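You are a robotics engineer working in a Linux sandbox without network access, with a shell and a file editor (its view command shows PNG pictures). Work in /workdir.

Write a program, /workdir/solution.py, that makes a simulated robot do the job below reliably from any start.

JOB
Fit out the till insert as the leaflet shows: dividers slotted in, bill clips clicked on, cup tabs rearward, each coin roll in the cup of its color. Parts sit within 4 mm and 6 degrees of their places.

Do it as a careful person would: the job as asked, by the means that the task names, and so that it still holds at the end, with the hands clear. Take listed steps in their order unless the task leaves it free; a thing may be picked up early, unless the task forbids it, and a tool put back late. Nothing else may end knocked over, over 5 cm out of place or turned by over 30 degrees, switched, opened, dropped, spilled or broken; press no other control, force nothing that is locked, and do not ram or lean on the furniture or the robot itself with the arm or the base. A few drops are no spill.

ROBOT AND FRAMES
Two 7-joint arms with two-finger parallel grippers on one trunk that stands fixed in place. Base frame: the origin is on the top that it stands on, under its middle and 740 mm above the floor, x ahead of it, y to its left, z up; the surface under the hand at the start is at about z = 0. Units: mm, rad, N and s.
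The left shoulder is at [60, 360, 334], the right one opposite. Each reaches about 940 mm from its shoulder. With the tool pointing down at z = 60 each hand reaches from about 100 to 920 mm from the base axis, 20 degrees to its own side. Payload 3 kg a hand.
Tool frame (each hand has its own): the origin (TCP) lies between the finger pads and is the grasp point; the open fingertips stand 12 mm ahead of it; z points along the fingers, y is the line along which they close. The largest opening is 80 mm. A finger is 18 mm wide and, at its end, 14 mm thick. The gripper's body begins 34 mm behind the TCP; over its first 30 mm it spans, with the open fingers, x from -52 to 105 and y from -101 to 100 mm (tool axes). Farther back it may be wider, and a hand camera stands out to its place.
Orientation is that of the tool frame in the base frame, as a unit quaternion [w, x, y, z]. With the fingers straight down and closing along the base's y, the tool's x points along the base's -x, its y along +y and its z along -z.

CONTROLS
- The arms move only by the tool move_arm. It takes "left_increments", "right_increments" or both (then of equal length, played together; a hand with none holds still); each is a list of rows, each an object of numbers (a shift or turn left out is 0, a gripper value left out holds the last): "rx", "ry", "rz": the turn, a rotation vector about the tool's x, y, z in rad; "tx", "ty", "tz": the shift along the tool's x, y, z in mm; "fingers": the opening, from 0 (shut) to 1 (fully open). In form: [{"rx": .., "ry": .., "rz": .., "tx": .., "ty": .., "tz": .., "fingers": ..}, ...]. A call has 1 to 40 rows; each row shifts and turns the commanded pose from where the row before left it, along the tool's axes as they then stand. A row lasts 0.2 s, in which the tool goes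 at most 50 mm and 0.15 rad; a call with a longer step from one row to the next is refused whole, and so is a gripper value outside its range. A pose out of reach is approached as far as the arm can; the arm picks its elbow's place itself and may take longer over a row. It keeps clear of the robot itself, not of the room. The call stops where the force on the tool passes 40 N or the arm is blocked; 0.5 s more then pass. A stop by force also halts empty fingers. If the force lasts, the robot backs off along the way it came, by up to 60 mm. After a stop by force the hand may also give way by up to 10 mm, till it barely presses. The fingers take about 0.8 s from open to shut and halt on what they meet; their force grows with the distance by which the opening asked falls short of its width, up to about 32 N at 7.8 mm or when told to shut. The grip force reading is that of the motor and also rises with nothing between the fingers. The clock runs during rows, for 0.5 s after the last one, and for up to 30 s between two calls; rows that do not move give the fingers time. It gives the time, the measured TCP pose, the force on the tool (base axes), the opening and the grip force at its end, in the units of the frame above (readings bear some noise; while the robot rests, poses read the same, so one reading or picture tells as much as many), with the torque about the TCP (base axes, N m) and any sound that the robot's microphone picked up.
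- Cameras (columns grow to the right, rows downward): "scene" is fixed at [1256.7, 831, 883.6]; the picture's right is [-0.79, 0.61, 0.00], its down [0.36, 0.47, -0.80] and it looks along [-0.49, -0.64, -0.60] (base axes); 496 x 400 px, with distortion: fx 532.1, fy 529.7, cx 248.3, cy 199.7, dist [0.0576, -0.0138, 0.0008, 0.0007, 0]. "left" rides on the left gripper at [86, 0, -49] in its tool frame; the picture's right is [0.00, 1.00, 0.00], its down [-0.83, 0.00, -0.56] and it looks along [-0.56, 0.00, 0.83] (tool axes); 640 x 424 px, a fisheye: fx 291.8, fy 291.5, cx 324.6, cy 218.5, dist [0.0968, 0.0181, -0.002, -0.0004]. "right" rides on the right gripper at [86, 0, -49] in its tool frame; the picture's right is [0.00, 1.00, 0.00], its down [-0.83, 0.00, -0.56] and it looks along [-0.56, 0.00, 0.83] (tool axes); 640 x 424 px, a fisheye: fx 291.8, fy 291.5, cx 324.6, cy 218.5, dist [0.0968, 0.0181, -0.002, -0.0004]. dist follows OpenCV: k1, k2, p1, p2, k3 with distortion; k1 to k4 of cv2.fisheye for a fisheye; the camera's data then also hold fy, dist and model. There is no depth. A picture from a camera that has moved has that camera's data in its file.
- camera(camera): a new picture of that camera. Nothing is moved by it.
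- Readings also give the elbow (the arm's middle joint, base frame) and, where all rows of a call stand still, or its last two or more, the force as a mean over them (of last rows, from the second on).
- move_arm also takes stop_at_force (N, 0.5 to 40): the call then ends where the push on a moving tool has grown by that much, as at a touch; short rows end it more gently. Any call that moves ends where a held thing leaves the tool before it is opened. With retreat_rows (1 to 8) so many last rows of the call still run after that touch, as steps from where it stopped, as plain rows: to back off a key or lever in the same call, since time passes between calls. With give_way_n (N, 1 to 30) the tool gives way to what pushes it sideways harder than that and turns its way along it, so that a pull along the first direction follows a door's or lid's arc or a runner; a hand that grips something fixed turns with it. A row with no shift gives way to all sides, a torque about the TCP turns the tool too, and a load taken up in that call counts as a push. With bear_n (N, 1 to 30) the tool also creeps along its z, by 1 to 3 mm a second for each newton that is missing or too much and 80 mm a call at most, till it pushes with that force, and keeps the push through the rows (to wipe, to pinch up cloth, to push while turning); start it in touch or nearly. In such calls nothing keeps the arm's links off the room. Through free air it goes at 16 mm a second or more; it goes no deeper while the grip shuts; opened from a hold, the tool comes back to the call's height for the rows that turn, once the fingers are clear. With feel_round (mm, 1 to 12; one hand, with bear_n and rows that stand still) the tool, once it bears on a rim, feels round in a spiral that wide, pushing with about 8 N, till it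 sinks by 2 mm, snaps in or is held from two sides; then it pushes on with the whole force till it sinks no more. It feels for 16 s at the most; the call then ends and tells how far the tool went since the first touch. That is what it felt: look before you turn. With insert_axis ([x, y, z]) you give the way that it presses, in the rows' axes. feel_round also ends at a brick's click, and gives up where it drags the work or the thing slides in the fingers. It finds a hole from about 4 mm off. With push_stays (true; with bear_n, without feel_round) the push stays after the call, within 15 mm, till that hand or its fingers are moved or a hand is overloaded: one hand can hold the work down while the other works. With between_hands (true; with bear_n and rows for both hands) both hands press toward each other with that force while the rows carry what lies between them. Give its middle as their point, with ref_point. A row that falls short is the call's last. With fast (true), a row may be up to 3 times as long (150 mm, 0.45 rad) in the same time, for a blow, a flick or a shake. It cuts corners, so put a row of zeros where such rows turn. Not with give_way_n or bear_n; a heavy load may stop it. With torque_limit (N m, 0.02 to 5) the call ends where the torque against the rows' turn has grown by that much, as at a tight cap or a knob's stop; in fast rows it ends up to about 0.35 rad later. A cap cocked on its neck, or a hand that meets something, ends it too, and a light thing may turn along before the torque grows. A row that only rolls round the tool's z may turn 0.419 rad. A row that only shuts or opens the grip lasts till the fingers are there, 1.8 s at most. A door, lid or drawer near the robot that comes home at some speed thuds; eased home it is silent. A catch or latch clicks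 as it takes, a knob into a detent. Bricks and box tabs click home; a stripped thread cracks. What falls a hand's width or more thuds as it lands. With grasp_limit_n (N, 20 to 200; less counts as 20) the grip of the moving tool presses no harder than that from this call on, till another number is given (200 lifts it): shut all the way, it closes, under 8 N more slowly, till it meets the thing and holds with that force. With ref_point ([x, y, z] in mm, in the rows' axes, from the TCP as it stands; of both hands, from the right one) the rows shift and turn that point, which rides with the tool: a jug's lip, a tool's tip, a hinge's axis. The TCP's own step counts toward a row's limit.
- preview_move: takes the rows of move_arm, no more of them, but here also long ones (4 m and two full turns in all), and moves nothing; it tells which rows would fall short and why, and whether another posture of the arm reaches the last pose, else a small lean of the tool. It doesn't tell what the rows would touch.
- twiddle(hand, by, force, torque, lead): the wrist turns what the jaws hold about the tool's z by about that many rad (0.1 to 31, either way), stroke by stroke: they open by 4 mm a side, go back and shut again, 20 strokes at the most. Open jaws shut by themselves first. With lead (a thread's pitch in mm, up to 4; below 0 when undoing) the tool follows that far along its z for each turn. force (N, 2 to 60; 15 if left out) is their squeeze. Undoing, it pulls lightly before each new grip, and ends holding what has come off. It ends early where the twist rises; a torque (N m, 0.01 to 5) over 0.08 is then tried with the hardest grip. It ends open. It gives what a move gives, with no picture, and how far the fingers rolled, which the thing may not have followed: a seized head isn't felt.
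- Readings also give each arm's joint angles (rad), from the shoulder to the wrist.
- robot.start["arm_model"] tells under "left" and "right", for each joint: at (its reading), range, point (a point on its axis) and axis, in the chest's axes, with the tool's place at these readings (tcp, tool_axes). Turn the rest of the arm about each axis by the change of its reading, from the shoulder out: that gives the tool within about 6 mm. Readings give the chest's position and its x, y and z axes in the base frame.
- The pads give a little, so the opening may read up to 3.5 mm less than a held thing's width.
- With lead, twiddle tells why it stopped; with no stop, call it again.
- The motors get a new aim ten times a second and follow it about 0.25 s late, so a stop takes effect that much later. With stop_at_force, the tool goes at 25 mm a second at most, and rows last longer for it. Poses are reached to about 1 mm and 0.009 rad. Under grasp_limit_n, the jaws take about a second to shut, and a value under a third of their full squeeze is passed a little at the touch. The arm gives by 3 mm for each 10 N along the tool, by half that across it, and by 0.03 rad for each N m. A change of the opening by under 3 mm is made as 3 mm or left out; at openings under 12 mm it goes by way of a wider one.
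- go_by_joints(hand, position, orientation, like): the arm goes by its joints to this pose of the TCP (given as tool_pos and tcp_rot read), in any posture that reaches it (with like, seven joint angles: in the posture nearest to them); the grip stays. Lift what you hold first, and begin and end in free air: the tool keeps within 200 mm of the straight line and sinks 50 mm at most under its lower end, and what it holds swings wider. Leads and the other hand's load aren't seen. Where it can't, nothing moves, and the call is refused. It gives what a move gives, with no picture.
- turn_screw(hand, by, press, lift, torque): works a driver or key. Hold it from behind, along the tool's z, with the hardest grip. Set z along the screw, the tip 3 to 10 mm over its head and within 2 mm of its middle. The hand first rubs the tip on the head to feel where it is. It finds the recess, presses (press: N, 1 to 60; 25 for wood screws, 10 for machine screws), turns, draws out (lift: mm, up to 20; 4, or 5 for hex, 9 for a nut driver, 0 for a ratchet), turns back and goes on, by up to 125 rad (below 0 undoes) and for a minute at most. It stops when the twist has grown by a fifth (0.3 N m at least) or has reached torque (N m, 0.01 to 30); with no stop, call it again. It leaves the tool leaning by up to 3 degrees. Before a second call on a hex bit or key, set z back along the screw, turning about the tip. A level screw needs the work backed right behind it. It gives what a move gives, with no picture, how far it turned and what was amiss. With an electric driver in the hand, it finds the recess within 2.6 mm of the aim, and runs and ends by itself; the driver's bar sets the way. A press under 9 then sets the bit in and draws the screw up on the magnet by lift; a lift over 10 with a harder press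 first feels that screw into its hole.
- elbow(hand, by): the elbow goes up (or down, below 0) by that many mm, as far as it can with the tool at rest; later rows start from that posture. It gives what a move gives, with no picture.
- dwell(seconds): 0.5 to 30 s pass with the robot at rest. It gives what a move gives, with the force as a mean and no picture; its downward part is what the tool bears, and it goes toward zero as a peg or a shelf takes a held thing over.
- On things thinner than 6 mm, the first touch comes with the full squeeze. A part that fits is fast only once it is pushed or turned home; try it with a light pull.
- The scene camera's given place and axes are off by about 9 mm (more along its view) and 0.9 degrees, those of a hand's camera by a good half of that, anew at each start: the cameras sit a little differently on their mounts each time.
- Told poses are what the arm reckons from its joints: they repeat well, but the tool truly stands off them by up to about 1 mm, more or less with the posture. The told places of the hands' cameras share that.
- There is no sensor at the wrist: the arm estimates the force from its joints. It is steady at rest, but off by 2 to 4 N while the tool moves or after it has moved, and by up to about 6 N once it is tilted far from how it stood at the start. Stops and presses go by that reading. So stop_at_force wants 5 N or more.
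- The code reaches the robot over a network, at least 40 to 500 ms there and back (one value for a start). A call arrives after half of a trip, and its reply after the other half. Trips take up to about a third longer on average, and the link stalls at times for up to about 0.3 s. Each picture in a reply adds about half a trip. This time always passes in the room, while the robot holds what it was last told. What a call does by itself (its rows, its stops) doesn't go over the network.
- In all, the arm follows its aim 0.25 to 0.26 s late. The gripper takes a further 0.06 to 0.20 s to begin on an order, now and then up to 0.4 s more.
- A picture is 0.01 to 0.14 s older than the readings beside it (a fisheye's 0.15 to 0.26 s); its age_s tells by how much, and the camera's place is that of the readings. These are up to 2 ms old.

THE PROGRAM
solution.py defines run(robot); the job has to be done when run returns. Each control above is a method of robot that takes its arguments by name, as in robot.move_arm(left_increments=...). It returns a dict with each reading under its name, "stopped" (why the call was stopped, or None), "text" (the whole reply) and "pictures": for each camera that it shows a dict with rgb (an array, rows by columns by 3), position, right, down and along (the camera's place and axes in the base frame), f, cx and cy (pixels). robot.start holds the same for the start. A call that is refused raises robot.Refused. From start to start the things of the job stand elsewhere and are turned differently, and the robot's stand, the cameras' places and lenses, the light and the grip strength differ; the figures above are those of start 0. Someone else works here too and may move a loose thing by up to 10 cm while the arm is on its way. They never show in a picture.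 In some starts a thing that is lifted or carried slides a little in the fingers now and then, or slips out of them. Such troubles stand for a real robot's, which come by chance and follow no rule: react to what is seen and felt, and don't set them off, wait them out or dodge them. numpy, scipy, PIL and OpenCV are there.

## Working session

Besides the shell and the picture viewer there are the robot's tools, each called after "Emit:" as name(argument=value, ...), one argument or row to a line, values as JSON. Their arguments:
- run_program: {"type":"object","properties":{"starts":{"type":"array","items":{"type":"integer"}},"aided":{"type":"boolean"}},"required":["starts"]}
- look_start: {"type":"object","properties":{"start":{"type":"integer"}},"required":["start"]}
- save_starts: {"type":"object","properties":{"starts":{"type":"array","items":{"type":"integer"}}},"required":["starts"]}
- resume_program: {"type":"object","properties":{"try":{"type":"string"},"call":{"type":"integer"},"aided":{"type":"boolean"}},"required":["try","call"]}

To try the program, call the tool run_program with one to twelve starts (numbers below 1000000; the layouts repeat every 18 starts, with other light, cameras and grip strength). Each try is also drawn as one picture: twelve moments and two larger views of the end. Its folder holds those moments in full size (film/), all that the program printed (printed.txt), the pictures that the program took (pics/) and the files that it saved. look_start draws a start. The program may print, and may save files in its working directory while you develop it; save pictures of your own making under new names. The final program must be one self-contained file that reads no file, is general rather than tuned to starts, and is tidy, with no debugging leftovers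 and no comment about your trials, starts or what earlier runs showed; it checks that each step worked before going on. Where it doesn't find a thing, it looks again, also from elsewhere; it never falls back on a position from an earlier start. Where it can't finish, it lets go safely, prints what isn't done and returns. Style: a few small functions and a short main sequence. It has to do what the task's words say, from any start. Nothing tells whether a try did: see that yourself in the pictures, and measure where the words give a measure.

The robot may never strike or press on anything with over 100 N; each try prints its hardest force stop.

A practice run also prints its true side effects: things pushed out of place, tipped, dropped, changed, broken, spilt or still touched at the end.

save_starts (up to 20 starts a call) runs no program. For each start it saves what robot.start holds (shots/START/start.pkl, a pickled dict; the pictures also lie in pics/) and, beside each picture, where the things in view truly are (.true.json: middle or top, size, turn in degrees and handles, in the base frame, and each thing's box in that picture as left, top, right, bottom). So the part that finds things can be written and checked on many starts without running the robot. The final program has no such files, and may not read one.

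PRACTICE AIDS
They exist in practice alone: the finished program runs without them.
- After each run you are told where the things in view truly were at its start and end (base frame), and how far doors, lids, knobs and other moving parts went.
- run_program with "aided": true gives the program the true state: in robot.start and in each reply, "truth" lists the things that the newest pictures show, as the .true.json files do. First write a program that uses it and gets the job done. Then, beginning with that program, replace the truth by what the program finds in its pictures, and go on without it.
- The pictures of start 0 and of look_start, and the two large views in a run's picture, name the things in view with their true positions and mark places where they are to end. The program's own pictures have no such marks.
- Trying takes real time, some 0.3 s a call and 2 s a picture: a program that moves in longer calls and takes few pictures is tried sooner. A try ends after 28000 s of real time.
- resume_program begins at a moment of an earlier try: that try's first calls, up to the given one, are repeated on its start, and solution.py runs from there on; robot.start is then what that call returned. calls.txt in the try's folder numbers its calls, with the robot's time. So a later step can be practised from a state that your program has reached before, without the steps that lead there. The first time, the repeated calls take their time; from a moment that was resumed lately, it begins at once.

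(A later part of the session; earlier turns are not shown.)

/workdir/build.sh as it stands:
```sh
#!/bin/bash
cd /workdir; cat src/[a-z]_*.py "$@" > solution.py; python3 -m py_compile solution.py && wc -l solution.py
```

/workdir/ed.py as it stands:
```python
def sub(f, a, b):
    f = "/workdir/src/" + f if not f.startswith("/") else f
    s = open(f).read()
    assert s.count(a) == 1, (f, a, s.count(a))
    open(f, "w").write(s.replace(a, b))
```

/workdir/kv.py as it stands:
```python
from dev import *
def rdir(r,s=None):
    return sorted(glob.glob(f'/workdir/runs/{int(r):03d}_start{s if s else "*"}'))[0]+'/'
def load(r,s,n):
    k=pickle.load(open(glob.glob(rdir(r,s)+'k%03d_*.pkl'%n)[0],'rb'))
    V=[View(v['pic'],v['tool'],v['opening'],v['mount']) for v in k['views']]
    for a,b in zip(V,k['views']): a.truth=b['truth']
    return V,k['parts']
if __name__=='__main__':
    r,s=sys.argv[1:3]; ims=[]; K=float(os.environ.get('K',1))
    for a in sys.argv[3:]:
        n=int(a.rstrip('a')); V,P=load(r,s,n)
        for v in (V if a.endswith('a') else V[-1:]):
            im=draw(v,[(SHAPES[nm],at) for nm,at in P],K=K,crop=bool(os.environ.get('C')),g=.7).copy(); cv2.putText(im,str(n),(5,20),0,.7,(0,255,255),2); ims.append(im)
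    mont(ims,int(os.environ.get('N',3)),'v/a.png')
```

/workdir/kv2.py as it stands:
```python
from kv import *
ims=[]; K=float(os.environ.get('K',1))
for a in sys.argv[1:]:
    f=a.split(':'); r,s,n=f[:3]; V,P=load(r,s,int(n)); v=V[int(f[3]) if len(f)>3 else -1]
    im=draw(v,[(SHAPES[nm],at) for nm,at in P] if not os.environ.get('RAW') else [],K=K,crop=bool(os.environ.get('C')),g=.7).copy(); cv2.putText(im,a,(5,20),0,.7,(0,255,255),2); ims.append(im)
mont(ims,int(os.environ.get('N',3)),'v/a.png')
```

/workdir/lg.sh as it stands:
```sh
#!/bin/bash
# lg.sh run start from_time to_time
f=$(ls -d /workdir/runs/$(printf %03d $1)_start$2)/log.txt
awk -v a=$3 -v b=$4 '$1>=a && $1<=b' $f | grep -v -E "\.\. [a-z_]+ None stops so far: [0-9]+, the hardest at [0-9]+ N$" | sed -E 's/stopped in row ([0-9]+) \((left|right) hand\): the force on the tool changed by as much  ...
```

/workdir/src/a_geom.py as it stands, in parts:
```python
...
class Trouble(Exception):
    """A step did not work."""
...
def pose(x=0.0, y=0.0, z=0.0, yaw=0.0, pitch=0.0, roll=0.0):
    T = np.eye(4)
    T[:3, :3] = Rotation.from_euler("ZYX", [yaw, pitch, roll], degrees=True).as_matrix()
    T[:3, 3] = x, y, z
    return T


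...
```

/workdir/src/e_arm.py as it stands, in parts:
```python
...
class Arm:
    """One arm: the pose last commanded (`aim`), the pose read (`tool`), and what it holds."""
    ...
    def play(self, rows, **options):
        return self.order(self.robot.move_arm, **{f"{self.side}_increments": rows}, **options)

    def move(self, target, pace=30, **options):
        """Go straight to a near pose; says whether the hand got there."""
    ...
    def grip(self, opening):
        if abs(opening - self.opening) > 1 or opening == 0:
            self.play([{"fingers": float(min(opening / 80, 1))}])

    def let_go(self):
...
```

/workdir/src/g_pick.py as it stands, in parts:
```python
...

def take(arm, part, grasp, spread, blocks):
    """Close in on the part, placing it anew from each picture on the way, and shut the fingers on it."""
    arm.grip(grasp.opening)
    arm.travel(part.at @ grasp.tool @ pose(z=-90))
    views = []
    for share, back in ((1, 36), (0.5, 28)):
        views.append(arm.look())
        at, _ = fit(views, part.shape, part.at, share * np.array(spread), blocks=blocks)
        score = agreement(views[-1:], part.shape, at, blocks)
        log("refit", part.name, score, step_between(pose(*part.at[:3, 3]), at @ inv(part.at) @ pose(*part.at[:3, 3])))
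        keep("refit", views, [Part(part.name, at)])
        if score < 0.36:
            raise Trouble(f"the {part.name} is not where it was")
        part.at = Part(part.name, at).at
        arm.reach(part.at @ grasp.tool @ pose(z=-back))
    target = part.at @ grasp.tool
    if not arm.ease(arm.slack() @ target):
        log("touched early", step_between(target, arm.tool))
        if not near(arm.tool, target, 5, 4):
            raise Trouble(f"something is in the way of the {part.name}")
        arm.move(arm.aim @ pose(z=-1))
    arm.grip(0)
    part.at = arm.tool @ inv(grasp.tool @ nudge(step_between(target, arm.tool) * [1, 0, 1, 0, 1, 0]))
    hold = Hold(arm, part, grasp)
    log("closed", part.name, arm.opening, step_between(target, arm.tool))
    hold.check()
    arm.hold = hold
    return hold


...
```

Emit:
run_program(
  starts=[36,37,38,42,46,48,49,50],
  aided=true,
)

```text
start 36: the program ran to its end; ended at 889 s after 585 calls; force stops 0; side effects: none; picture: runs/025_start36/film.png
truly, at the start (base frame, mm): till insert middle [524.0, -50.0, 22.0], turned 90.0 degrees; long divider middle [416.0, 249.0, 22.0], turned 85.0 degrees; short divider middle [563.0, 123.0, 22.0], turned 175.0 degrees; short divider middle [567.0, 163.0, 22.0], turned 175.0 degrees; nickel cup middle [600.0, -327.0, 31.0], turned 89.0 degrees; nickel roll middle [471.0, -244.0, 15.0], turned 93.0 degrees; dime cup middle [605.0, -415.0, 31.0], turned 92.0 degrees; dime roll middle [502.0, 342.0, 13.0], turned 85.0 degrees; quarter cup middle [475.0, -421.0, 31.0], turned 95.0 degrees; quarter roll middle [497.0, 282.0, 16.0], turned 85.0 degrees; dollar cup middle [471.0, -333.0, 31.0], turned 98.0 degrees; dollar roll middle [601.0, -238.0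, 18.0], turned 93.0 degrees; bill clip middle [607.0, 217.0, 27.0], turned 85.0 degrees; bill clip middle [612.0, 275.0, 27.0], turned 85.0 degrees; bill clip middle [600.0, 381.0, 12.0], turned -70.0 degrees; divider tray middle [533.0, 238.0, 17.0], turned 85.0 degrees
truly, at the end (base frame, mm): till insert middle [524.0, -49.0, 22.0], turned 90.0 degrees; long divider middle [567.0, -48.0, 22.0], turned 90.0 degrees; short divider middle [484.0, -10.0, 22.0], turned -180.0 degrees; short divider middle [483.0, -88.0, 22.0], turned 0.0 degrees; nickel cup middle [619.0, -136.0, 31.0], turned 90.0 degrees; nickel roll middle [619.0, -136.0, 19.0], turned 90.0 degrees; dime cup middle [618.0, -79.0, 31.0], turned 90.0 degrees; dime roll middle [618.0, -78.0, 17.0], turned 90.0 degrees; quarter cup middle [619.0, -20.0, 31.0], turned 90.0 degrees; quarter roll middle [618.0, -20.0, 20.0], turned 90.0 degrees; dollar cup middle [619.0, 37.0, 31.0], turned 90.0 degrees; dollar roll middle [620.0, 38.0, 22.0], turned 90.0 degrees; bill clip middle [438.0, -127.0, 29.0], turned 90.0 degrees; bill clip middle [438.0, -48.0, 29.0], turned 91.0 degrees; bill clip middle [438.0, 28.0, 29.0], turned 90.0 degrees; coin cup tray middle [536.0, -333.0, 6.0], turned 93.0 degrees
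Done.
VERDICT divider x3 1.6mm 0deg; cup x4 1.4mm 0deg; roll x4 1.3mm 0deg; clip x3 1.0mm 1deg;

start 37: the program ran to its end; ended at 1351 s after 725 calls; force stops 0; side effects: none; picture: runs/025_start37/film.png
truly, at the start (base frame, mm): till insert middle [538.0, 52.0, 22.0], turned 91.0 degrees; long divider middle [415.0, 340.0, 22.0], turned 91.0 degrees; short divider middle [574.0, 230.0, 22.0], turned -179.0 degrees; short divider middle [574.0, 270.0, 22.0], turned -179.0 degrees; nickel cup middle [582.0, -242.0, 31.0], turned 83.0 degrees; nickel roll middle [462.0, -145.0, 15.0], turned 87.0 degrees; dime cup middle [577.0, -329.0, 31.0], turned 86.0 degrees; dime roll middle [491.0, 441.0, 13.0], turned 91.0 degrees; quarter cup middle [447.0, -322.0, 31.0], turned 89.0 degrees; quarter roll middle [494.0, 365.0, 16.0], turned -10.0 degrees; dollar cup middle [461.0, -220.0, 31.0], turned -99.0 degrees; dollar roll middle [592.0, -153.0, 18.0], turned 87.0 degrees; bill clip middle [506.0, 305.0, 14.0], turned -150.0 degrees; bill clip middle [615.0, 357.0, 14.0], turned -89.0 degrees; bill clip middle [602.0, 483.0, 11.0], turned 161.0 degrees; divider tray middle [533.0, 342.0, 17.0], turned 91.0 degrees
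truly, at the end (base frame, mm): till insert middle [535.0, 53.0, 22.0], turned 91.0 degrees; long divider middle [577.0, 53.0, 22.0], turned 91.0 degrees; short divider middle [494.0, 91.0, 22.0], turned -179.0 degrees; short divider middle [495.0, 13.0, 22.0], turned -179.0 degrees; nickel cup middle [630.0, -34.0, 31.0], turned 91.0 degrees; nickel roll middle [630.0, -33.0, 19.0], turned 91.0 degrees; dime cup middle [630.0, 25.0, 31.0], turned 91.0 degrees; dime roll middle [630.0, 24.0, 18.0], turned 92.0 degrees; quarter cup middle [629.0, 83.0, 31.0], turned 91.0 degrees; quarter roll middle [628.0, 84.0, 20.0], turned 91.0 degrees; dollar cup middle [628.0, 142.0, 31.0], turned 91.0 degrees; dollar roll middle [628.0, 141.0, 22.0], turned 91.0 degrees; bill clip middle [450.0, -26.0, 29.0], turned 91.0 degrees; bill clip middle [447.0, 129.0, 29.0], turned 91.0 degrees; bill clip middle [449.0, 52.0, 29.0], turned 91.0 degrees; divider tray middle [533.0, 342.0, 17.0], turned 91.0 degrees
Trying again: the clip is not where it was.
Trying again: the orange cup is not where it was.
Done.
VERDICT divider x3 0.8mm 0deg; cup x4 2.2mm 0deg; roll x4 1.8mm 1deg; clip x3 0.7mm 0deg;

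start 38: the program ran to its end; ended at 966 s after 587 calls; force stops 0; side effects: none; picture: runs/025_start38/film.png
truly, at the start (base frame, mm): till insert middle [543.0, 69.0, 22.0], turned 90.0 degrees; long divider middle [447.0, 350.0, 22.0], turned 90.0 degrees; short divider middle [605.0, 239.0, 22.0], turned -180.0 degrees; short divider middle [605.0, 279.0, 22.0], turned -180.0 degrees; nickel cup middle [578.0, -213.0, 31.0], turned 104.0 degrees; nickel roll middle [470.0, -148.0, 15.0], turned 90.0 degrees; dime cup middle [582.0, -311.0, 31.0], turned 66.0 degrees; dime roll middle [524.0, 451.0, 13.0], turned 90.0 degrees; quarter cup middle [465.0, -325.0, 31.0], turned 92.0 degrees; quarter roll middle [521.0, 342.0, 16.0], turned 130.0 degrees; dollar cup middle [465.0, -237.0, 31.0], turned 95.0 degrees; dollar roll middle [600.0, -148.0, 18.0], turned 90.0 degrees; bill clip middle [640.0, 337.0, 27.0], turned 90.0 degrees; bill clip middle [640.0, 395.0, 27.0], turned 90.0 degrees; bill clip middle [639.0, 453.0, 27.0], turned 90.0 degrees; divider tray middle [564.0, 351.0, 17.0], turned 90.0 degrees
truly, at the end (base frame, mm): till insert middle [543.0, 69.0, 22.0], turned 90.0 degrees; long divider middle [584.0, 68.0, 22.0], turned 90.0 degrees; short divider middle [502.0, 107.0, 22.0], turned -180.0 degrees; short divider middle [502.0, 29.0, 22.0], turned 180.0 degrees; nickel cup middle [638.0, -18.0, 31.0], turned 90.0 degrees; nickel roll middle [638.0, -19.0, 19.0], turned -90.0 degrees; dime cup middle [637.0, 40.0, 31.0], turned 90.0 degrees; dime roll middle [637.0, 39.0, 17.0], turned 90.0 degrees; quarter cup middle [638.0, 98.0, 31.0], turned 90.0 degrees; quarter roll middle [637.0, 98.0, 21.0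], turned 91.0 degrees; dollar cup middle [637.0, 156.0, 31.0], turned 90.0 degrees; dollar roll middle [639.0, 156.0, 22.0], turned 90.0 degrees; bill clip middle [457.0, -9.0, 29.0], turned 90.0 degrees; bill clip middle [457.0, 69.0, 29.0], turned 90.0 degrees; bill clip middle [457.0, 146.0, 29.0], turned 90.0 degrees; divider tray middle [564.0, 351.0, 17.0], turned 90.0 degrees
Done.
VERDICT divider x3 1.3mm 0deg; cup x4 1.0mm 0deg; roll x4 1.7mm 1deg; clip x3 0.7mm 0deg;

start 42: the program ran to its end; ended at 995 s after 643 calls; force stops 0; side effects: none; picture: runs/025_start42/film.png
truly, at the start (base frame, mm): till insert middle [470.0, 14.0, 22.0], turned 93.0 degrees; long divider middle [359.0, 298.0, 22.0], turned 90.0 degrees; short divider middle [518.0, 187.0, 22.0], turned -180.0 degrees; short divider middle [518.0, 227.0, 22.0], turned -180.0 degrees; nickel cup middle [578.0, -282.0, 31.0], turned -68.0 degrees; nickel roll middle [447.0, -199.0, 15.0], turned 88.0 degrees; dime cup middle [567.0, -380.0, 31.0], turned 87.0 degrees; dime roll middle [436.0, 399.0, 13.0], turned 90.0 degrees; quarter cup middle [437.0, -376.0, 31.0], turned 90.0 degrees; quarter roll middle [437.0, 339.0, 16.0], turned 90.0 degrees; dollar cup middle [448.0, -274.0, 31.0], turned -14.0 degrees; dollar roll middle [564.0, -199.0, 18.0], turned -83.0 degrees; bill clip middle [447.0, 284.0, 14.0], turned -156.0 degrees; bill clip middle [560.0, 292.0, 14.0], turned 104.0 degrees; bill clip middle [630.0, 410.0, 18.0], turned -171.0 degrees; divider tray middle [477.0, 299.0, 17.0], turned 90.0 degrees
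truly, at the end (base frame, mm): till insert middle [469.0, 14.0, 22.0], turned 93.0 degrees; long divider middle [510.0, 16.0, 22.0], turned 93.0 degrees; short divider middle [427.0, 50.0, 22.0], turned -177.0 degrees; short divider middle [430.0, -27.0, 22.0], turned 3.0 degrees; nickel cup middle [568.0, -67.0, 31.0], turned 93.0 degrees; nickel roll middle [568.0, -68.0, 19.0], turned 94.0 degrees; dime cup middle [565.0, -9.0, 31.0], turned 93.0 degrees; dime roll middle [566.0, -9.0, 17.0], turned 93.0 degrees; quarter cup middle [562.0, 48.0, 31.0], turned 93.0 degrees; quarter roll middle [562.0, 48.0, 20.0], turned 93.0 degrees; dollar cup middle [559.0, 107.0, 31.0], turned 93.0 degrees; dollar roll middle [558.0, 108.0, 22.0], turned -87.0 degrees; bill clip middle [379.0, 87.0, 29.0], turned 93.0 degrees; bill clip middle [387.0, -67.0, 29.0], turned 94.0 degrees; bill clip middle [383.0, 10.0, 29.0], turned 93.0 degrees; divider tray middle [477.0, 297.0, 17.0], turned 90.0 degrees
Done.
VERDICT divider x3 1.1mm 0deg; cup x4 1.2mm 0deg; roll x4 2.6mm 1deg; clip x3 0.7mm 1deg;

start 46: the program ran to its end; ended at 1133 s after 666 calls; force stops 0; side effects: none; picture: runs/025_start46/film.png
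truly, at the start (base frame, mm): till insert middle [526.0, -28.0, 22.0], turned 91.0 degrees; long divider middle [436.0, 252.0, 22.0], turned 91.0 degrees; short divider middle [595.0, 142.0, 22.0], turned -179.0 degrees; short divider middle [595.0, 182.0, 22.0], turned -179.0 degrees; nickel cup middle [595.0, -337.0, 31.0], turned 86.0 degrees; nickel roll middle [512.0, -425.0, 15.0], turned 154.0 degrees; dime cup middle [595.0, -425.0, 31.0], turned 89.0 degrees; dime roll middle [512.0, 353.0, 13.0], turned 91.0 degrees; quarter cup middle [441.0, -427.0, 31.0], turned -1.0 degrees; quarter roll middle [509.0, 250.0, 16.0], turned 99.0 degrees; dollar cup middle [465.0, -337.0, 31.0], turned 95.0 degrees; dollar roll middle [600.0, -248.0, 18.0], turned 90.0 degrees; bill clip middle [629.0, 240.0, 27.0], turned 91.0 degrees; bill clip middle [629.0, 298.0, 27.0], turned 91.0 degrees; bill clip middle [644.0, 339.0, 14.0], turned -107.0 degrees; divider tray middle [554.0, 254.0, 17.0], turned 91.0 degrees
truly, at the end (base frame, mm): till insert middle [525.0, -27.0, 22.0], turned 91.0 degrees; long divider middle [568.0, -27.0, 22.0], turned 91.0 degrees; short divider middle [485.0, 10.0, 22.0], turned -179.0 degrees; short divider middle [486.0, -67.0, 22.0], turned 1.0 degrees; nickel cup middle [621.0, -112.0, 31.0], turned 91.0 degrees; nickel roll middle [621.0, -113.0, 19.0], turned 91.0 degrees; dime cup middle [620.0, -54.0, 31.0], turned 91.0 degrees; dime roll middle [620.0, -55.0, 18.0], turned 91.0 degrees; quarter cup middle [619.0, 3.0, 31.0], turned 91.0 degrees; quarter roll middle [618.0, 3.0, 20.0], turned 91.0 degrees; dollar cup middle [619.0, 61.0, 31.0], turned 91.0 degrees; dollar roll middle [617.0, 61.0, 22.0], turned 92.0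 degrees; bill clip middle [441.0, -106.0, 29.0], turned 91.0 degrees; bill clip middle [439.0, -28.0, 29.0], turned 92.0 degrees; bill clip middle [438.0, 48.0, 29.0], turned 91.0 degrees; coin cup tray middle [530.0, -340.0, 6.0], turned 90.0 degrees
Trying again: the blue cup is not where it was.
Done.
VERDICT divider x3 1.9mm 0deg; cup x4 0.8mm 0deg; roll x4 1.7mm 1deg; clip x3 0.9mm 1deg;

start 48: the program ran to its end; ended at 1089 s after 581 calls; force stops 0; side effects: none; picture: runs/025_start48/film.png
truly, at the start (base frame, mm): till insert middle [524.0, -50.0, 22.0], turned 90.0 degrees; long divider middle [434.0, 230.0, 22.0], turned 90.0 degrees; short divider middle [592.0, 118.0, 22.0], turned 180.0 degrees; short divider middle [592.0, 158.0, 22.0], turned 180.0 degrees; nickel cup middle [595.0, -337.0, 31.0], turned 86.0 degrees; nickel roll middle [496.0, -276.0, 15.0], turned 82.0 degrees; dime cup middle [595.0, -425.0, 31.0], turned 89.0 degrees; dime roll middle [512.0, 330.0, 13.0], turned 90.0 degrees; quarter cup middle [465.0, -425.0, 31.0], turned 92.0 degrees; quarter roll middle [512.0, 270.0, 16.0], turned 90.0 degrees; dollar cup middle [465.0, -337.0, 31.0], turned 95.0 degrees; dollar roll middle [600.0, -248.0, 18.0], turned 90.0 degrees; bill clip middle [627.0, 215.0, 27.0], turned 90.0 degrees; bill clip middle [627.0, 273.0, 27.0], turned 90.0 degrees; bill clip middle [559.0, 365.0, 12.0], turned -4.0 degrees; coin cup tray middle [530.0, -340.0, 6.0], turned 90.0 degrees
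truly, at the end (base frame, mm): till insert middle [520.0, -43.0, 22.0], turned 90.0 degrees; long divider middle [562.0, -44.0, 22.0], turned 90.0 degrees; short divider middle [480.0, -5.0, 22.0], turned 180.0 degrees; short divider middle [479.0, -83.0, 22.0], turned 0.0 degrees; nickel cup middle [614.0, -130.0, 31.0], turned 90.0 degrees; nickel roll middle [614.0, -130.0, 19.0], turned 90.0 degrees; dime cup middle [615.0, -73.0, 31.0], turned 90.0 degrees; dime roll middle [615.0, -73.0, 18.0], turned 90.0 degrees; quarter cup middle [614.0, -15.0, 31.0], turned 90.0 degrees; quarter roll middle [614.0, -16.0, 21.0], turned 90.0 degrees; dollar cup middle [614.0, 43.0, 31.0], turned 90.0 degrees; dollar roll middle [614.0, 43.0, 22.0], turned 91.0 degrees; bill clip middle [433.0, -121.0, 29.0], turned 90.0 degrees; bill clip middle [434.0, -43.0, 29.0], turned 91.0 degrees; bill clip middle [434.0, 34.0, 29.0], turned 90.0 degrees; coin cup tray middle [530.0, -340.0, 6.0], turned 90.0 degrees
Done.
VERDICT divider x3 1.3mm 0deg; cup x4 1.4mm 0deg; roll x4 2.3mm 1deg; clip x3 1.2mm 1deg;

start 49: the program ran to its end; ended at 1257 s after 756 calls; force stops 1, the hardest at 40 N; side effects: none; picture: runs/025_start49/film.png
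truly, at the start (base frame, mm): till insert middle [524.0, -50.0, 22.0], turned 90.0 degrees; long divider middle [411.0, 228.0, 22.0], turned 91.0 degrees; short divider middle [571.0, 120.0, 22.0], turned -179.0 degrees; short divider middle [570.0, 160.0, 22.0], turned -179.0 degrees; nickel cup middle [610.0, -333.0, 31.0], turned -17.0 degrees; nickel roll middle [521.0, -216.0, 15.0], turned -88.0 degrees; dime cup middle [595.0, -425.0, 31.0], turned 89.0 degrees; dime roll middle [486.0, 330.0, 13.0], turned 91.0 degrees; quarter cup middle [465.0, -425.0, 31.0], turned 92.0 degrees; quarter roll middle [487.0, 270.0, 16.0], turned 91.0 degrees; dollar cup middle [465.0, -337.0, 31.0], turned 95.0 degrees; dollar roll middle [699.0, -249.0, 14.0], turned 178.0 degrees; bill clip middle [649.0, 207.0, 14.0], turned -102.0 degrees; bill clip middle [603.0, 276.0, 27.0], turned 91.0 degrees; bill clip middle [601.0, 334.0, 27.0], turned 91.0 degrees; divider tray middle [528.0, 231.0, 17.0], turned 91.0 degrees
truly, at the end (base frame, mm): till insert middle [525.0, -49.0, 22.0], turned 90.0 degrees; long divider middle [567.0, -48.0, 22.0], turned 90.0 degrees; short divider middle [485.0, -10.0, 22.0], turned -180.0 degrees; short divider middle [485.0, -88.0, 22.0], turned 0.0 degrees; nickel cup middle [621.0, -135.0, 31.0], turned 91.0 degrees; nickel roll middle [620.0, -135.0, 19.0], turned 91.0 degrees; dime cup middle [621.0, -76.0, 31.0], turned 91.0 degrees; dime roll middle [621.0, -75.0, 17.0], turned 91.0 degrees; quarter cup middle [620.0, -18.0, 31.0], turned 90.0 degrees; quarter roll middle [619.0, -19.0, 20.0], turned 90.0 degrees; dollar cup middle [620.0, 39.0, 31.0], turned 90.0 degrees; dollar roll middle [621.0, 38.0, 22.0], turned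 90.0 degrees; bill clip middle [439.0, 28.0, 29.0], turned 90.0 degrees; bill clip middle [439.0, -125.0, 29.0], turned 92.0 degrees; bill clip middle [439.0, -49.0, 29.0], turned 90.0 degrees; coin cup tray middle [530.0, -342.0, 5.0], turned 90.0 degrees
Trying again: the blue roll has slipped in the hand.
Trying again: the blue roll is not in the hand.
Trying again: the orange roll is not where it was.
Done.
VERDICT divider x3 1.1mm 0deg; cup x4 2.2mm 1deg; roll x4 3.3mm 1deg; clip x3 1.3mm 2deg;

start 50: the program ran to its end; ended at 1157 s after 629 calls; force stops 0; side effects: none; picture: runs/025_start50/film.png
truly, at the start (base frame, mm): till insert middle [516.0, 65.0, 22.0], turned 89.0 degrees; long divider middle [443.0, 366.0, 22.0], turned 86.0 degrees; short divider middle [593.0, 243.0, 22.0], turned 176.0 degrees; short divider middle [595.0, 283.0, 22.0], turned 176.0 degrees; nickel cup middle [593.0, -232.0, 31.0], turned 84.0 degrees; nickel roll middle [472.0, -138.0, 15.0], turned 88.0 degrees; dime cup middle [563.0, -321.0, 31.0], turned 0.0 degrees; dime roll middle [528.0, 460.0, 13.0], turned 86.0 degrees; quarter cup middle [459.0, -314.0, 31.0], turned 90.0 degrees; quarter roll middle [512.0, 365.0, 16.0], turned -65.0 degrees; dollar cup middle [463.0, -227.0, 31.0], turned 93.0 degrees; dollar roll middle [602.0, -143.0, 18.0], turned 88.0 degrees; bill clip middle [634.0, 338.0, 27.0], turned 87.0 degrees; bill clip middle [642.0, 386.0, 14.0], turned -88.0 degrees; bill clip middle [643.0, 453.0, 27.0], turned 86.0 degrees; divider tray middle [560.0, 358.0, 17.0], turned 86.0 degrees
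truly, at the end (base frame, mm): till insert middle [519.0, 63.0, 22.0], turned 89.0 degrees; long divider middle [561.0, 62.0, 22.0], turned 89.0 degrees; short divider middle [477.0, 26.0, 22.0], turned 178.0 degrees; short divider middle [480.0, 102.0, 22.0], turned 179.0 degrees; nickel cup middle [612.0, -26.0, 31.0], turned 89.0 degrees; nickel roll middle [611.0, -27.0, 19.0], turned 89.0 degrees; dime cup middle [612.0, 33.0, 31.0], turned 89.0 degrees; dime roll middle [612.0, 32.0, 17.0], turned 88.0 degrees; quarter cup middle [614.0, 89.0, 31.0], turned 89.0 degrees; quarter roll middle [613.0, 90.0, 20.0], turned -91.0 degrees; dollar cup middle [615.0, 149.0, 31.0], turned 89.0 degrees; dollar roll middle [615.0, 149.0, 22.0], turned 89.0 degrees; bill clip middle [431.0, -12.0, 29.0], turned 89.0 degrees; bill clip middle [434.0, 143.0, 29.0], turned 89.0 degrees; bill clip middle [433.0, 66.0, 29.0], turned 90.0 degrees; divider tray middle [560.0, 358.0, 17.0], turned 86.0 degrees
Done.
VERDICT divider x3 1.4mm 1deg; cup x4 1.6mm 0deg; roll x4 2.0mm 1deg; clip x3 1.5mm 1deg;
```

```bash
cd /workdir; grep -n "TROUBLE\|passed its limit" runs/025_start{37,48,49}/log.txt | cut -c1-140; ./lg.sh 25 49 750 1130 | grep -v "truth \(long\|short\|bill\|.* cup\)\|survey -\?290 [tgc]\| insert 0" | cut -c1-190
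```

```text
runs/025_start37/log.txt:128: 373 c193 TROUBLE the clip is not where it was
runs/025_start37/log.txt:285: 916 c480 TROUBLE the orange cup is not where it was
runs/025_start49/log.txt:288: 805 c486       .. move_arm stopped in row 1 (right hand): the force on the tool passed its limit at 40 N (the 
runs/025_start49/log.txt:298: 816 c492 TROUBLE the blue roll has slipped in the hand
runs/025_start49/log.txt:356: 914 c540 TROUBLE the blue roll is not in the hand
runs/025_start49/log.txt:502:1090 c649 TROUBLE the orange roll is not where it was

 753 c451 closed grey cup 4.40 [-0.5 0.6 -0.5 -0.4 -0.1 -0.1]
 765 c457 in hand grey cup 0.79 [0.6 0.5 3.0 -0.0 -0.1 -0.2] w 4.20 #73
 771 c461 .. move_arm TOUCH r10 TOUCH r10
 771 c461 down False [0.4 -0.6 0.0 -0.0 -0.4 -0.2]
 785 c471 home? grey cup 0.75 [0.7 -0.2 -0.5 0.2 -0.4 -0.3] #76
 785 c471 grasp 10 blue roll 4.03 <520.5 -216.3 15.3 | 2.7 -0.2 0.0> <0.0 0.0 8.0 | 180.0 0.0 180.0> (38.00 22.00 0)
 792 c476 refit blue roll 0.75 [0.2 0.1 1.1 -0.0 0.5 -0.1] #77
 799 c481 refit blue roll 0.83 [0.4 -0.1 -0.9 -0.0 0.1 -0.1] #78
 805 c486 .. move_arm stopped in row 1 (right hand): the force on the tool passed its limit at 40 N (the readings are from after the stop); the commanded pose is now the 
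 805 c486 closed blue roll 21.70 [-0.4 0.5 -0.2 -0.2 -0.3 0.1]
 816 c492 truth nickel roll [522.0, -220.0, 15.0] -88.00 18
 816 c492 in hand blue roll 0.19 [-0.7 0.0 -0.5 -0.0 -0.5 0.1] w 21.80 #79
 816 c492 TROUBLE the blue roll has slipped in the hand
 827 c495 .. move_arm TOUCH r38 stops so far: 1, the hardest at 40 N / TOUCH r38
 827 c495 put down 13.80
 852 c512 survey -290 blue roll (0.86 <521.4 -220.8 15.1 | -178.3 0.6 0.0>)
 852 c512 survey -290 orange roll
 879 c523 survey 290 orange roll (0.86 <485.0 270.4 16.6 | -178.5 0.2 0.0>) #81
 879 c523 grasp 10 blue roll 3.52 <521.4 -220.8 15.1 | -178.3 0.6 0.0> <0.0 0.0 8.0 | -0.0 0.0 180.0> (38.00 22.00 0)
 900 c529 refit blue roll 0.77 [0.6 -0.3 0.6 -0.0 0.5 0.2] #82
 906 c534 refit blue roll 0.84 [0.1 0.0 -0.3 -0.0 0.2 0.0] #83
 912 c539 closed blue roll 21.60 [0.4 0.1 -0.3 -0.3 0.1 0.1]
 914 c540 .. move_arm stopped in row 4 (right hand): the held thing left the tool; the commanded pose is now the measured one stops so far: 1, the hardest at 40 N / stopp
 914 c540 TROUBLE the blue roll is not in the hand
 925 c548 truth nickel roll [523.0, -222.0, 15.0] -89.00 43
 937 c557 survey -290 blue roll (0.76 <522.1 -223.2 15.7 | -178.5 -0.6 0.0>)
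 937 c557 survey -290 orange roll
 962 c567 survey 290 orange roll (0.85 <485.2 270.5 17.4 | -178.7 0.3 0.0>) #85
 962 c567 grasp 10 blue roll 3.51 <522.1 -223.2 15.7 | -178.5 -0.6 0.0> <0.0 0.0 8.0 | 180.0 0.0 180.0> (38.00 22.00 0)
 982 c573 refit blue roll 0.67 [0.5 -0.1 -0.0 0.0 -0.5 -0.1] #86
 988 c578 refit blue roll 0.77 [-0.1 0.1 -0.3 0.0 -0.0 0.2] #87
 995 c583 closed blue roll 21.60 [-0.4 0.1 -0.6 -0.2 -0.2 0.2]
1009 c589 truth nickel roll [618.0, -137.0, 89.0] 90.00 44
1009 c589 in hand blue roll 0.65 [0.2 0.1 -0.1 -0.0 0.4 0.2] w 21.60 #88
1015 c593 down True [-0.6 0.1 18.9 0.1 0.2 -0.1]
1022 c600 truth nickel roll [618.0, -138.0, 19.0] 90.00 45
1027 c603 home? blue roll 0.54 [-0.4 -1.3 0.3 -0.0 -0.1 -0.4] #91
1027 c603 grasp 11 green roll 3.76 <483.5 330.6 14.6 | 1.2 -0.1 0.0> <0.0 0.0 8.0 | 180.0 0.0 180.0> (27.00 19.00 0)
1036 c609 refit green roll 0.76 [0.0 -0.0 -0.2 -0.0 0.5 0.2] #92
1042 c614 refit green roll 0.78 [-0.1 0.1 0.0 -0.0 0.2 0.1] #93
1048 c619 closed green roll 17.90 [0.1 -0.3 -0.3 0.2 0.2 -0.2]
1060 c625 truth dime roll [620.0, -79.0, 87.0] 90.00 1
1060 c625 in hand green roll 0.68 [-0.1 0.8 0.3 -0.0 -0.2 0.2] w 17.90 #94
1066 c629 down True [0.5 -1.0 21.0 -0.5 0.1 -0.5]
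1073 c636 truth dime roll [619.0, -80.0, 17.0] 90.00 1
1077 c639 home? green roll 0.46 [0.4 -0.5 -0.4 0.0 0.0 -0.1] #97
1077 c639 grasp 12 orange roll 3.72 <485.2 270.5 17.4 | -178.7 0.3 0.0> <0.0 0.0 8.0 | -0.0 0.0 180.0> (41.00 25.00 0)
1084 c644 refit orange roll 0.73 [-0.8 0.1 1.0 -0.0 0.7 0.3] #98
1090 c649 truth quarter roll [437.0, 271.0, 17.0] 91.00 2
1090 c649 refit orange roll 0.12 [-0.2 -0.0 0.3 -0.0 0.1 0.0] #99
1090 c649 TROUBLE the orange roll is not where it was
1113 c665 survey -290 orange roll
```

```bash
cd /workdir && grep -h "truth till\| touch \| felt \|pressed\|stage.*False" runs/025_start48/log.txt | cut -c1-120; t=$(grep -m1 TROUBLE runs/025_start37/log.txt | awk '{print $1}'); ./lg.sh 25 37 $((t-40)) $((t+120)) | grep "clip\|TROUBLE" | cut -c1-230
```

```text
   7 c4       truth till insert [524.0, -50.0, 22.0] 90.00 0
  18 c10       truth till leaflet [241.0, -43.0, 133.0] 84.00 0
 279 c129 stage (0.50 -4 0) False [-1.2 0.8 0.9 0.4 -0.1 -0.0]
 416 c207 touch [-0.1 -0.3 6.4 -0.2 -0.0 -0.1]
 424 c208 felt [-0.1 1.4 0.8 -0.1 0.9 -0.1]
 486 c243 touch [-0.3 -0.1 5.7 -0.1 -0.1 -0.4]
 492 c244 felt [-2.7 1.3 0.1 0.5 -0.0 -0.5]
 506 c252       truth till insert [522.0, -48.0, 22.0] 90.00 0
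 561 c280 touch [0.3 -0.2 6.1 -0.0 -0.2 0.0]
 567 c281 felt [-2.9 0.9 1.0 -0.1 0.1 -0.1]
 581 c289       truth till insert [519.0, -46.0, 22.0] 90.00 0
1064 c568       truth till insert [520.0, -43.0, 22.0] 90.00 0
 355 c183 grasp 3 clip 0.02 <539.4 342.0 14.5 | -150.3 1.0 91.7> <102.4 7.0 -33.8 | -0.0 -0.0 90.0> (20 9 3)
 366 c188 refit clip 0.48 [-0.1 1.2 0.6 -0.1 -0.0 -0.1] #30
 373 c193 refit clip 0.35 [0.1 -0.1 0.0 -0.1 0.0 -0.1] #31
 373 c193 TROUBLE the clip is not where it was
 400 c209 survey -290 clip
 442 c220 survey 290 clip (0.67 <599.6 405.2 13.7 | -89.5 2.2 93.8>) (0.62 <538.9 342.3 14.3 | -150.1 0.7 91.4>) (0.62 <585.0 436.4 14.5 | 71.4 -14.5 -1.8>) (0.29 <582.3 
 442 c220 grasp 3 clip -0.45 <538.9 342.3 14.3 | -150.1 0.7 91.4> <80.4 7.0 -26.1 | 0.0 20.1 90.0> (11 3 3)
 476 c225 refit clip 0.68 [0.2 1.1 0.3 -0.2 -0.4 -0.2] #34
 483 c230 refit clip 0.67 [-0.2 -0.2 0.2 0.3 -0.3 -0.0] #35
 491 c235 closed clip 2.20 [0.2 0.2 -0.7 0.5 0.1 0.2]
```

```bash
cd /workdir && ./lg.sh 25 48 1030 1089 | grep -v "truth \(long\|short\|bill\)" | cut -c1-150 | head -24; cat exp.sh; python3 kv2.py 25:49:78; cat > x2.py <<'EOF'


def run(robot):
    arm = Arm(robot, "right")
    for w in (35, 32, 29, 26, 23, 20, 0):
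        r = robot.move_arm(right_increments=[{"fingers": w / 80}])
        print(w, r["right_grip_width"], r["right_wrist_force"], r["right_tool_pos"], r["stopped"])
EOF
./exp.sh x2.py
```

```text
1034 c551 closed grey roll 26.80 [0.1 0.1 -1.0 -0.2 0.3 0.3]
1048 c557 truth dollar roll [614.0, 42.0, 93.0] 90.00 0
1048 c557 in hand grey roll 0.65 [-0.4 -0.3 0.1 0.0 0.3 -0.2] w 26.80 #92
1048 c557 insert 0.68 [0.4 -2.0 0.4 -0.1 -0.0 0.3] #93
1055 c561 down True [-0.5 -0.9 15.1 -0.1 -0.1 -0.1]
1064 c568 truth till insert [520.0, -43.0, 22.0] 90.00 0
1064 c568 truth nickel cup [614.0, -130.0, 31.0] 90.00 0
1064 c568 truth dime cup [615.0, -73.0, 31.0] 90.00 0
1064 c568 truth dime roll [615.0, -73.0, 18.0] 90.00 4
1064 c568 truth quarter cup [614.0, -15.0, 31.0] 90.00 0
1064 c568 truth quarter roll [614.0, -16.0, 21.0] 90.00 3
1064 c568 truth dollar cup [614.0, 43.0, 31.0] 90.00 0
1064 c568 truth dollar roll [614.0, 43.0, 22.0] 91.00 0
1070 c571 insert 0.66 [0.2 2.4 0.1 -0.0 0.0 -0.1] #94
1070 c571 home? grey roll 0.55 [-0.1 0.3 0.3 0.0 -0.2 0.2] #95
1081 c577 insert 0.69 [-0.1 0.0 0.0 -0.0 0.0 0.0] #96
1081 c577 home? long divider 0.66 [0.2 -0.1 0.8 1.0 0.0 0.0] #97
1081 c577 home? short divider 0.76 [0.8 -0.2 0.1 -0.0 0.2 0.1] #98
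1081 c577 home? short divider 0.77 [1.7 0.4 0.0 0.5 0.3 -0.0] #99
1081 c577 home? clip 0.73 [0.6 0.1 1.1 0.0 -0.3 0.3] #100
1081 c577 home? clip 0.75 [0.4 0.2 0.9 0.6 -0.5 0.2] #101
1081 c577 home? clip 0.70 [0.6 0.1 1.3 0.7 -0.1 -0.7] #102
1081 c577 home? blue cup 0.75 [-0.2 0.9 -0.3 -0.8 0.2 0.3] #103
#!/bin/bash
# exp.sh tail.py : src + dbg + experiment that redefines _run
cd /workdir; cat src/[a-z]_*.py dbg.py "$1" > solution.py; python3 -m py_compile solution.py
```

View /workdir/v/a.png

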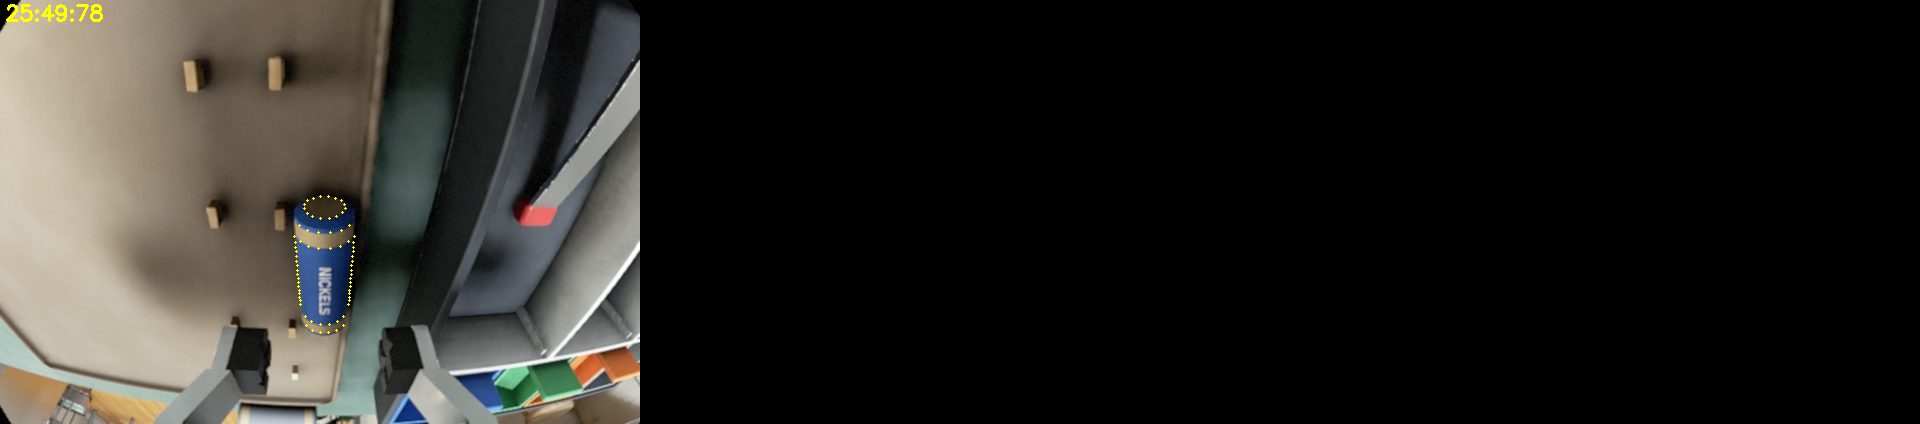

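Emit:
resume_program(
  try="025_start49",
  call=485,
)

```text
start 49: the program ran to its end; ended at 812 s after 7 calls; force stops 1, the hardest at 40 N; side effects: till tray a is still touched; till nickel roll is still touched; picture: runs/026_start49/film.png
truly, at the start (base frame, mm): till insert middle [524.0, -50.0, 22.0], turned 90.0 degrees; long divider middle [411.0, 228.0, 22.0], turned 91.0 degrees; short divider middle [571.0, 120.0, 22.0], turned -179.0 degrees; short divider middle [570.0, 160.0, 22.0], turned -179.0 degrees; nickel cup middle [610.0, -333.0, 31.0], turned -17.0 degrees; nickel roll middle [521.0, -216.0, 15.0], turned -88.0 degrees; dime cup middle [595.0, -425.0, 31.0], turned 89.0 degrees; dime roll middle [486.0, 330.0, 13.0], turned 91.0 degrees; quarter cup middle [465.0, -425.0, 31.0], turned 92.0 degrees; quarter roll middle [487.0, 270.0, 16.0], turned 91.0 degrees; dollar cup middle [465.0, -337.0, 31.0], turned 95.0 degrees; dollar roll middle [699.0, -249.0, 14.0], turned 178.0 degrees; bill clip middle [649.0, 207.0, 14.0], turned -102.0 degrees; bill clip middle [603.0, 276.0, 27.0], turned 91.0 degrees; bill clip middle [601.0, 334.0, 27.0], turned 91.0 degrees; divider tray middle [528.0, 231.0, 17.0], turned 91.0 degrees
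truly, at the end (base frame, mm): till insert middle [524.0, -49.0, 22.0], turned 90.0 degrees; long divider middle [566.0, -49.0, 22.0], turned 90.0 degrees; short divider middle [484.0, -11.0, 22.0], turned -180.0 degrees; short divider middle [484.0, -88.0, 22.0], turned 0.0 degrees; nickel cup middle [620.0, -136.0, 31.0], turned 90.0 degrees; nickel roll middle [521.0, -216.0, 15.0], turned -88.0 degrees; dime cup middle [620.0, -77.0, 31.0], turned 90.0 degrees; dime roll middle [485.0, 330.0, 13.0], turned 91.0 degrees; quarter cup middle [619.0, -19.0, 31.0], turned 90.0 degrees; quarter roll middle [487.0, 270.0, 17.0], turned 91.0 degrees; dollar cup middle [619.0, 38.0, 31.0], turned 90.0 degrees; dollar roll middle [699.0, -249.0, 14.0], turned 178.0 degrees; bill clip middle [438.0, 28.0, 29.0], turned 90.0 degrees; bill clip middle [438.0, -126.0, 29.0], turned 91.0 degrees; bill clip middle [438.0, -50.0, 29.0], turned 90.0 degrees; coin cup tray middle [530.0, -341.0, 6.0], turned 90.0 degrees
35 35.4 [0.3, 1.2, 1.0] [521.4, -215.6, 23.1] None
32 32.4 [0.4, 1.4, 1.1] [521.4, -215.6, 23.1] None
29 29.8 [1.1, 3.9, 1.1] [521.6, -215.2, 23.0] None
26 26.5 [-0.2, 5.9, 0.5] [521.6, -215.1, 23.0] None
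23 25.4 [0.1, 2.8, 1.5] [521.7, -215.6, 23.3] None
20 22.0 [1.1, 1.4, 0.0] [521.5, -216.2, 23.5] stopped in row 1 (right hand): the force on the tool passed its limit at 40 N (the readings are from after the stop); the commanded pose is now the measured one
0 21.7 [1.0, 1.8, -0.2] [521.4, -216.2, 23.4] None
```

```bash
cd /workdir && cat > x2.py <<'EOF'


def run(robot):
    arm = Arm(robot, "right")
    def say(r, *a): print(*a, r["right_grip_width"], r["right_wrist_force"], r["right_tool_pos"], r["stopped"])
    say(robot.move_arm(right_increments=[{"tz": -2.5}]), "up")
    say(robot.move_arm(right_increments=[{"fingers": 0}]), "close")
    say(robot.move_arm(right_increments=[{"tz": -10}] * 4), "lift")
    say(robot.move_arm(right_increments=[{"tz": 10}] * 4), "down")
    say(robot.move_arm(right_increments=[{"fingers": 1}]), "open")
    say(robot.move_arm(right_increments=[{"tz": -20}] * 2), "up")
    say(robot.move_arm(right_increments=[{"tx": -25}] * 4 + [{"ty": 20}] * 3), "over the tray's floor")
    for w in (80, 38, 22, 5):
        robot.move_arm(right_increments=[{"fingers": w / 80}])
        say(robot.move_arm(right_increments=[{"tz": 2}] * 35, stop_at_force=6), "touch", w)
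        robot.move_arm(right_increments=[{"tz": -20}] * 2)
EOF
./exp.sh x2.py
```

```text
(no output)
```

Emit:
resume_program(
  try="025_start49",
  call=485,
)

```text
start 49: the program ran to its end; ended at 841 s after 19 calls; force stops 0; side effects: none; picture: runs/027_start49/film.png
truly, at the start (base frame, mm): till insert middle [524.0, -50.0, 22.0], turned 90.0 degrees; long divider middle [411.0, 228.0, 22.0], turned 91.0 degrees; short divider middle [571.0, 120.0, 22.0], turned -179.0 degrees; short divider middle [570.0, 160.0, 22.0], turned -179.0 degrees; nickel cup middle [610.0, -333.0, 31.0], turned -17.0 degrees; nickel roll middle [521.0, -216.0, 15.0], turned -88.0 degrees; dime cup middle [595.0, -425.0, 31.0], turned 89.0 degrees; dime roll middle [486.0, 330.0, 13.0], turned 91.0 degrees; quarter cup middle [465.0, -425.0, 31.0], turned 92.0 degrees; quarter roll middle [487.0, 270.0, 16.0], turned 91.0 degrees; dollar cup middle [465.0, -337.0, 31.0], turned 95.0 degrees; dollar roll middle [699.0, -249.0, 14.0], turned 178.0 degrees; bill clip middle [649.0, 207.0, 14.0], turned -102.0 degrees; bill clip middle [603.0, 276.0, 27.0], turned 91.0 degrees; bill clip middle [601.0, 334.0, 27.0], turned 91.0 degrees; divider tray middle [528.0, 231.0, 17.0], turned 91.0 degrees
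truly, at the end (base frame, mm): till insert middle [523.0, -38.0, 22.0], turned 90.0 degrees; long divider middle [565.0, -38.0, 22.0], turned 90.0 degrees; short divider middle [483.0, 0.0, 22.0], turned -179.0 degrees; short divider middle [483.0, -77.0, 22.0], turned 0.0 degrees; nickel cup middle [620.0, -124.0, 31.0], turned 91.0 degrees; nickel roll middle [521.0, -216.0, 15.0], turned -88.0 degrees; dime cup middle [620.0, -66.0, 31.0], turned 91.0 degrees; dime roll middle [485.0, 330.0, 13.0], turned 91.0 degrees; quarter cup middle [619.0, -7.0, 31.0], turned 90.0 degrees; quarter roll middle [487.0, 270.0, 17.0], turned 91.0 degrees; dollar cup middle [618.0, 49.0, 31.0], turned 90.0 degrees; dollar roll middle [699.0, -249.0, 14.0], turned 178.0 degrees; bill clip middle [437.0, 39.0, 29.0], turned 90.0 degrees; bill clip middle [438.0, -115.0, 29.0], turned 92.0 degrees; bill clip middle [437.0, -39.0, 29.0], turned 90.0 degrees; coin cup tray middle [530.0, -340.0, 6.0], turned 90.0 degrees
up 38.4 [1.2, 0.9, 0.8] [521.5, -215.7, 25.1] None
close 21.4 [1.4, 1.0, 0.7] [521.5, -215.7, 25.0] None
lift 21.4 [1.9, 0.9, -2.3] [521.4, -216.1, 64.8] None
down 21.4 [1.6, 0.2, -2.0] [521.3, -215.9, 24.9] None
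open 79.3 [1.9, -3.7, 0.0] [522.0, -217.4, 25.3] None
up 80.0 [1.7, 1.2, -0.8] [521.3, -215.6, 64.9] None
over the tray's floor 80.0 [1.3, -1.5, 0.5] [619.7, -151.9, 64.7] None
touch 80 80.0 [1.6, 0.3, 1.7] [619.4, -151.2, 46.5] stopped in row 13 (right hand): the force on the tool changed by as much as was asked; the commanded pose now lies on the row's line, as far along as the tool got
touch 38 37.7 [2.1, 0.2, 0.3] [619.0, -152.0, 23.3] stopped in row 33 (right hand): the force on the tool changed by as much as was asked; the commanded pose now lies on the row's line, as far along as the tool got
touch 22 21.7 [0.7, 1.1, 1.2] [619.4, -152.1, 26.9] stopped in row 21 (right hand): the force on the tool changed by as much as was asked; the commanded pose now lies on the row's line, as far along as the tool got
touch 5 5.5 [0.8, 1.4, -0.3] [618.9, -151.6, 48.9] stopped in row 12 (right hand): the force on the tool changed by as much as was asked; the commanded pose now lies on the row's line, as far along as the tool got
```

```bash
cd /workdir && python3 - <<'EOF'
from ed import sub
sub("e_arm.py", """        if abs(opening - self.opening) > 1 or opening == 0:
            self.play([{"fingers": float(min(opening / 80, 1))}])
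""", """        there = opening > 0 and abs(opening - self.opening) < 1
        return there or self.play([{"fingers": float(min(opening / 80, 1))}])
""")
sub("g_pick.py", """    arm.grip(0)
    part.at""", """    shut(arm, grasp.opening)
    part.at""")
sub("g_pick.py", """def take(arm""", """def shut(arm, opening):
    \"\"\"Shut the fingers; where their tips catch on something, do it a little higher.\"\"\"
    for _ in range(3):
        if arm.grip(0):
            return
        arm.grip(opening)
        arm.move(arm.aim @ pose(z=-2))
    raise Trouble("the fingers catch on something")


def take(arm""")
EOF
./build.sh dbg.py
```

```text
1260 solution.py
```

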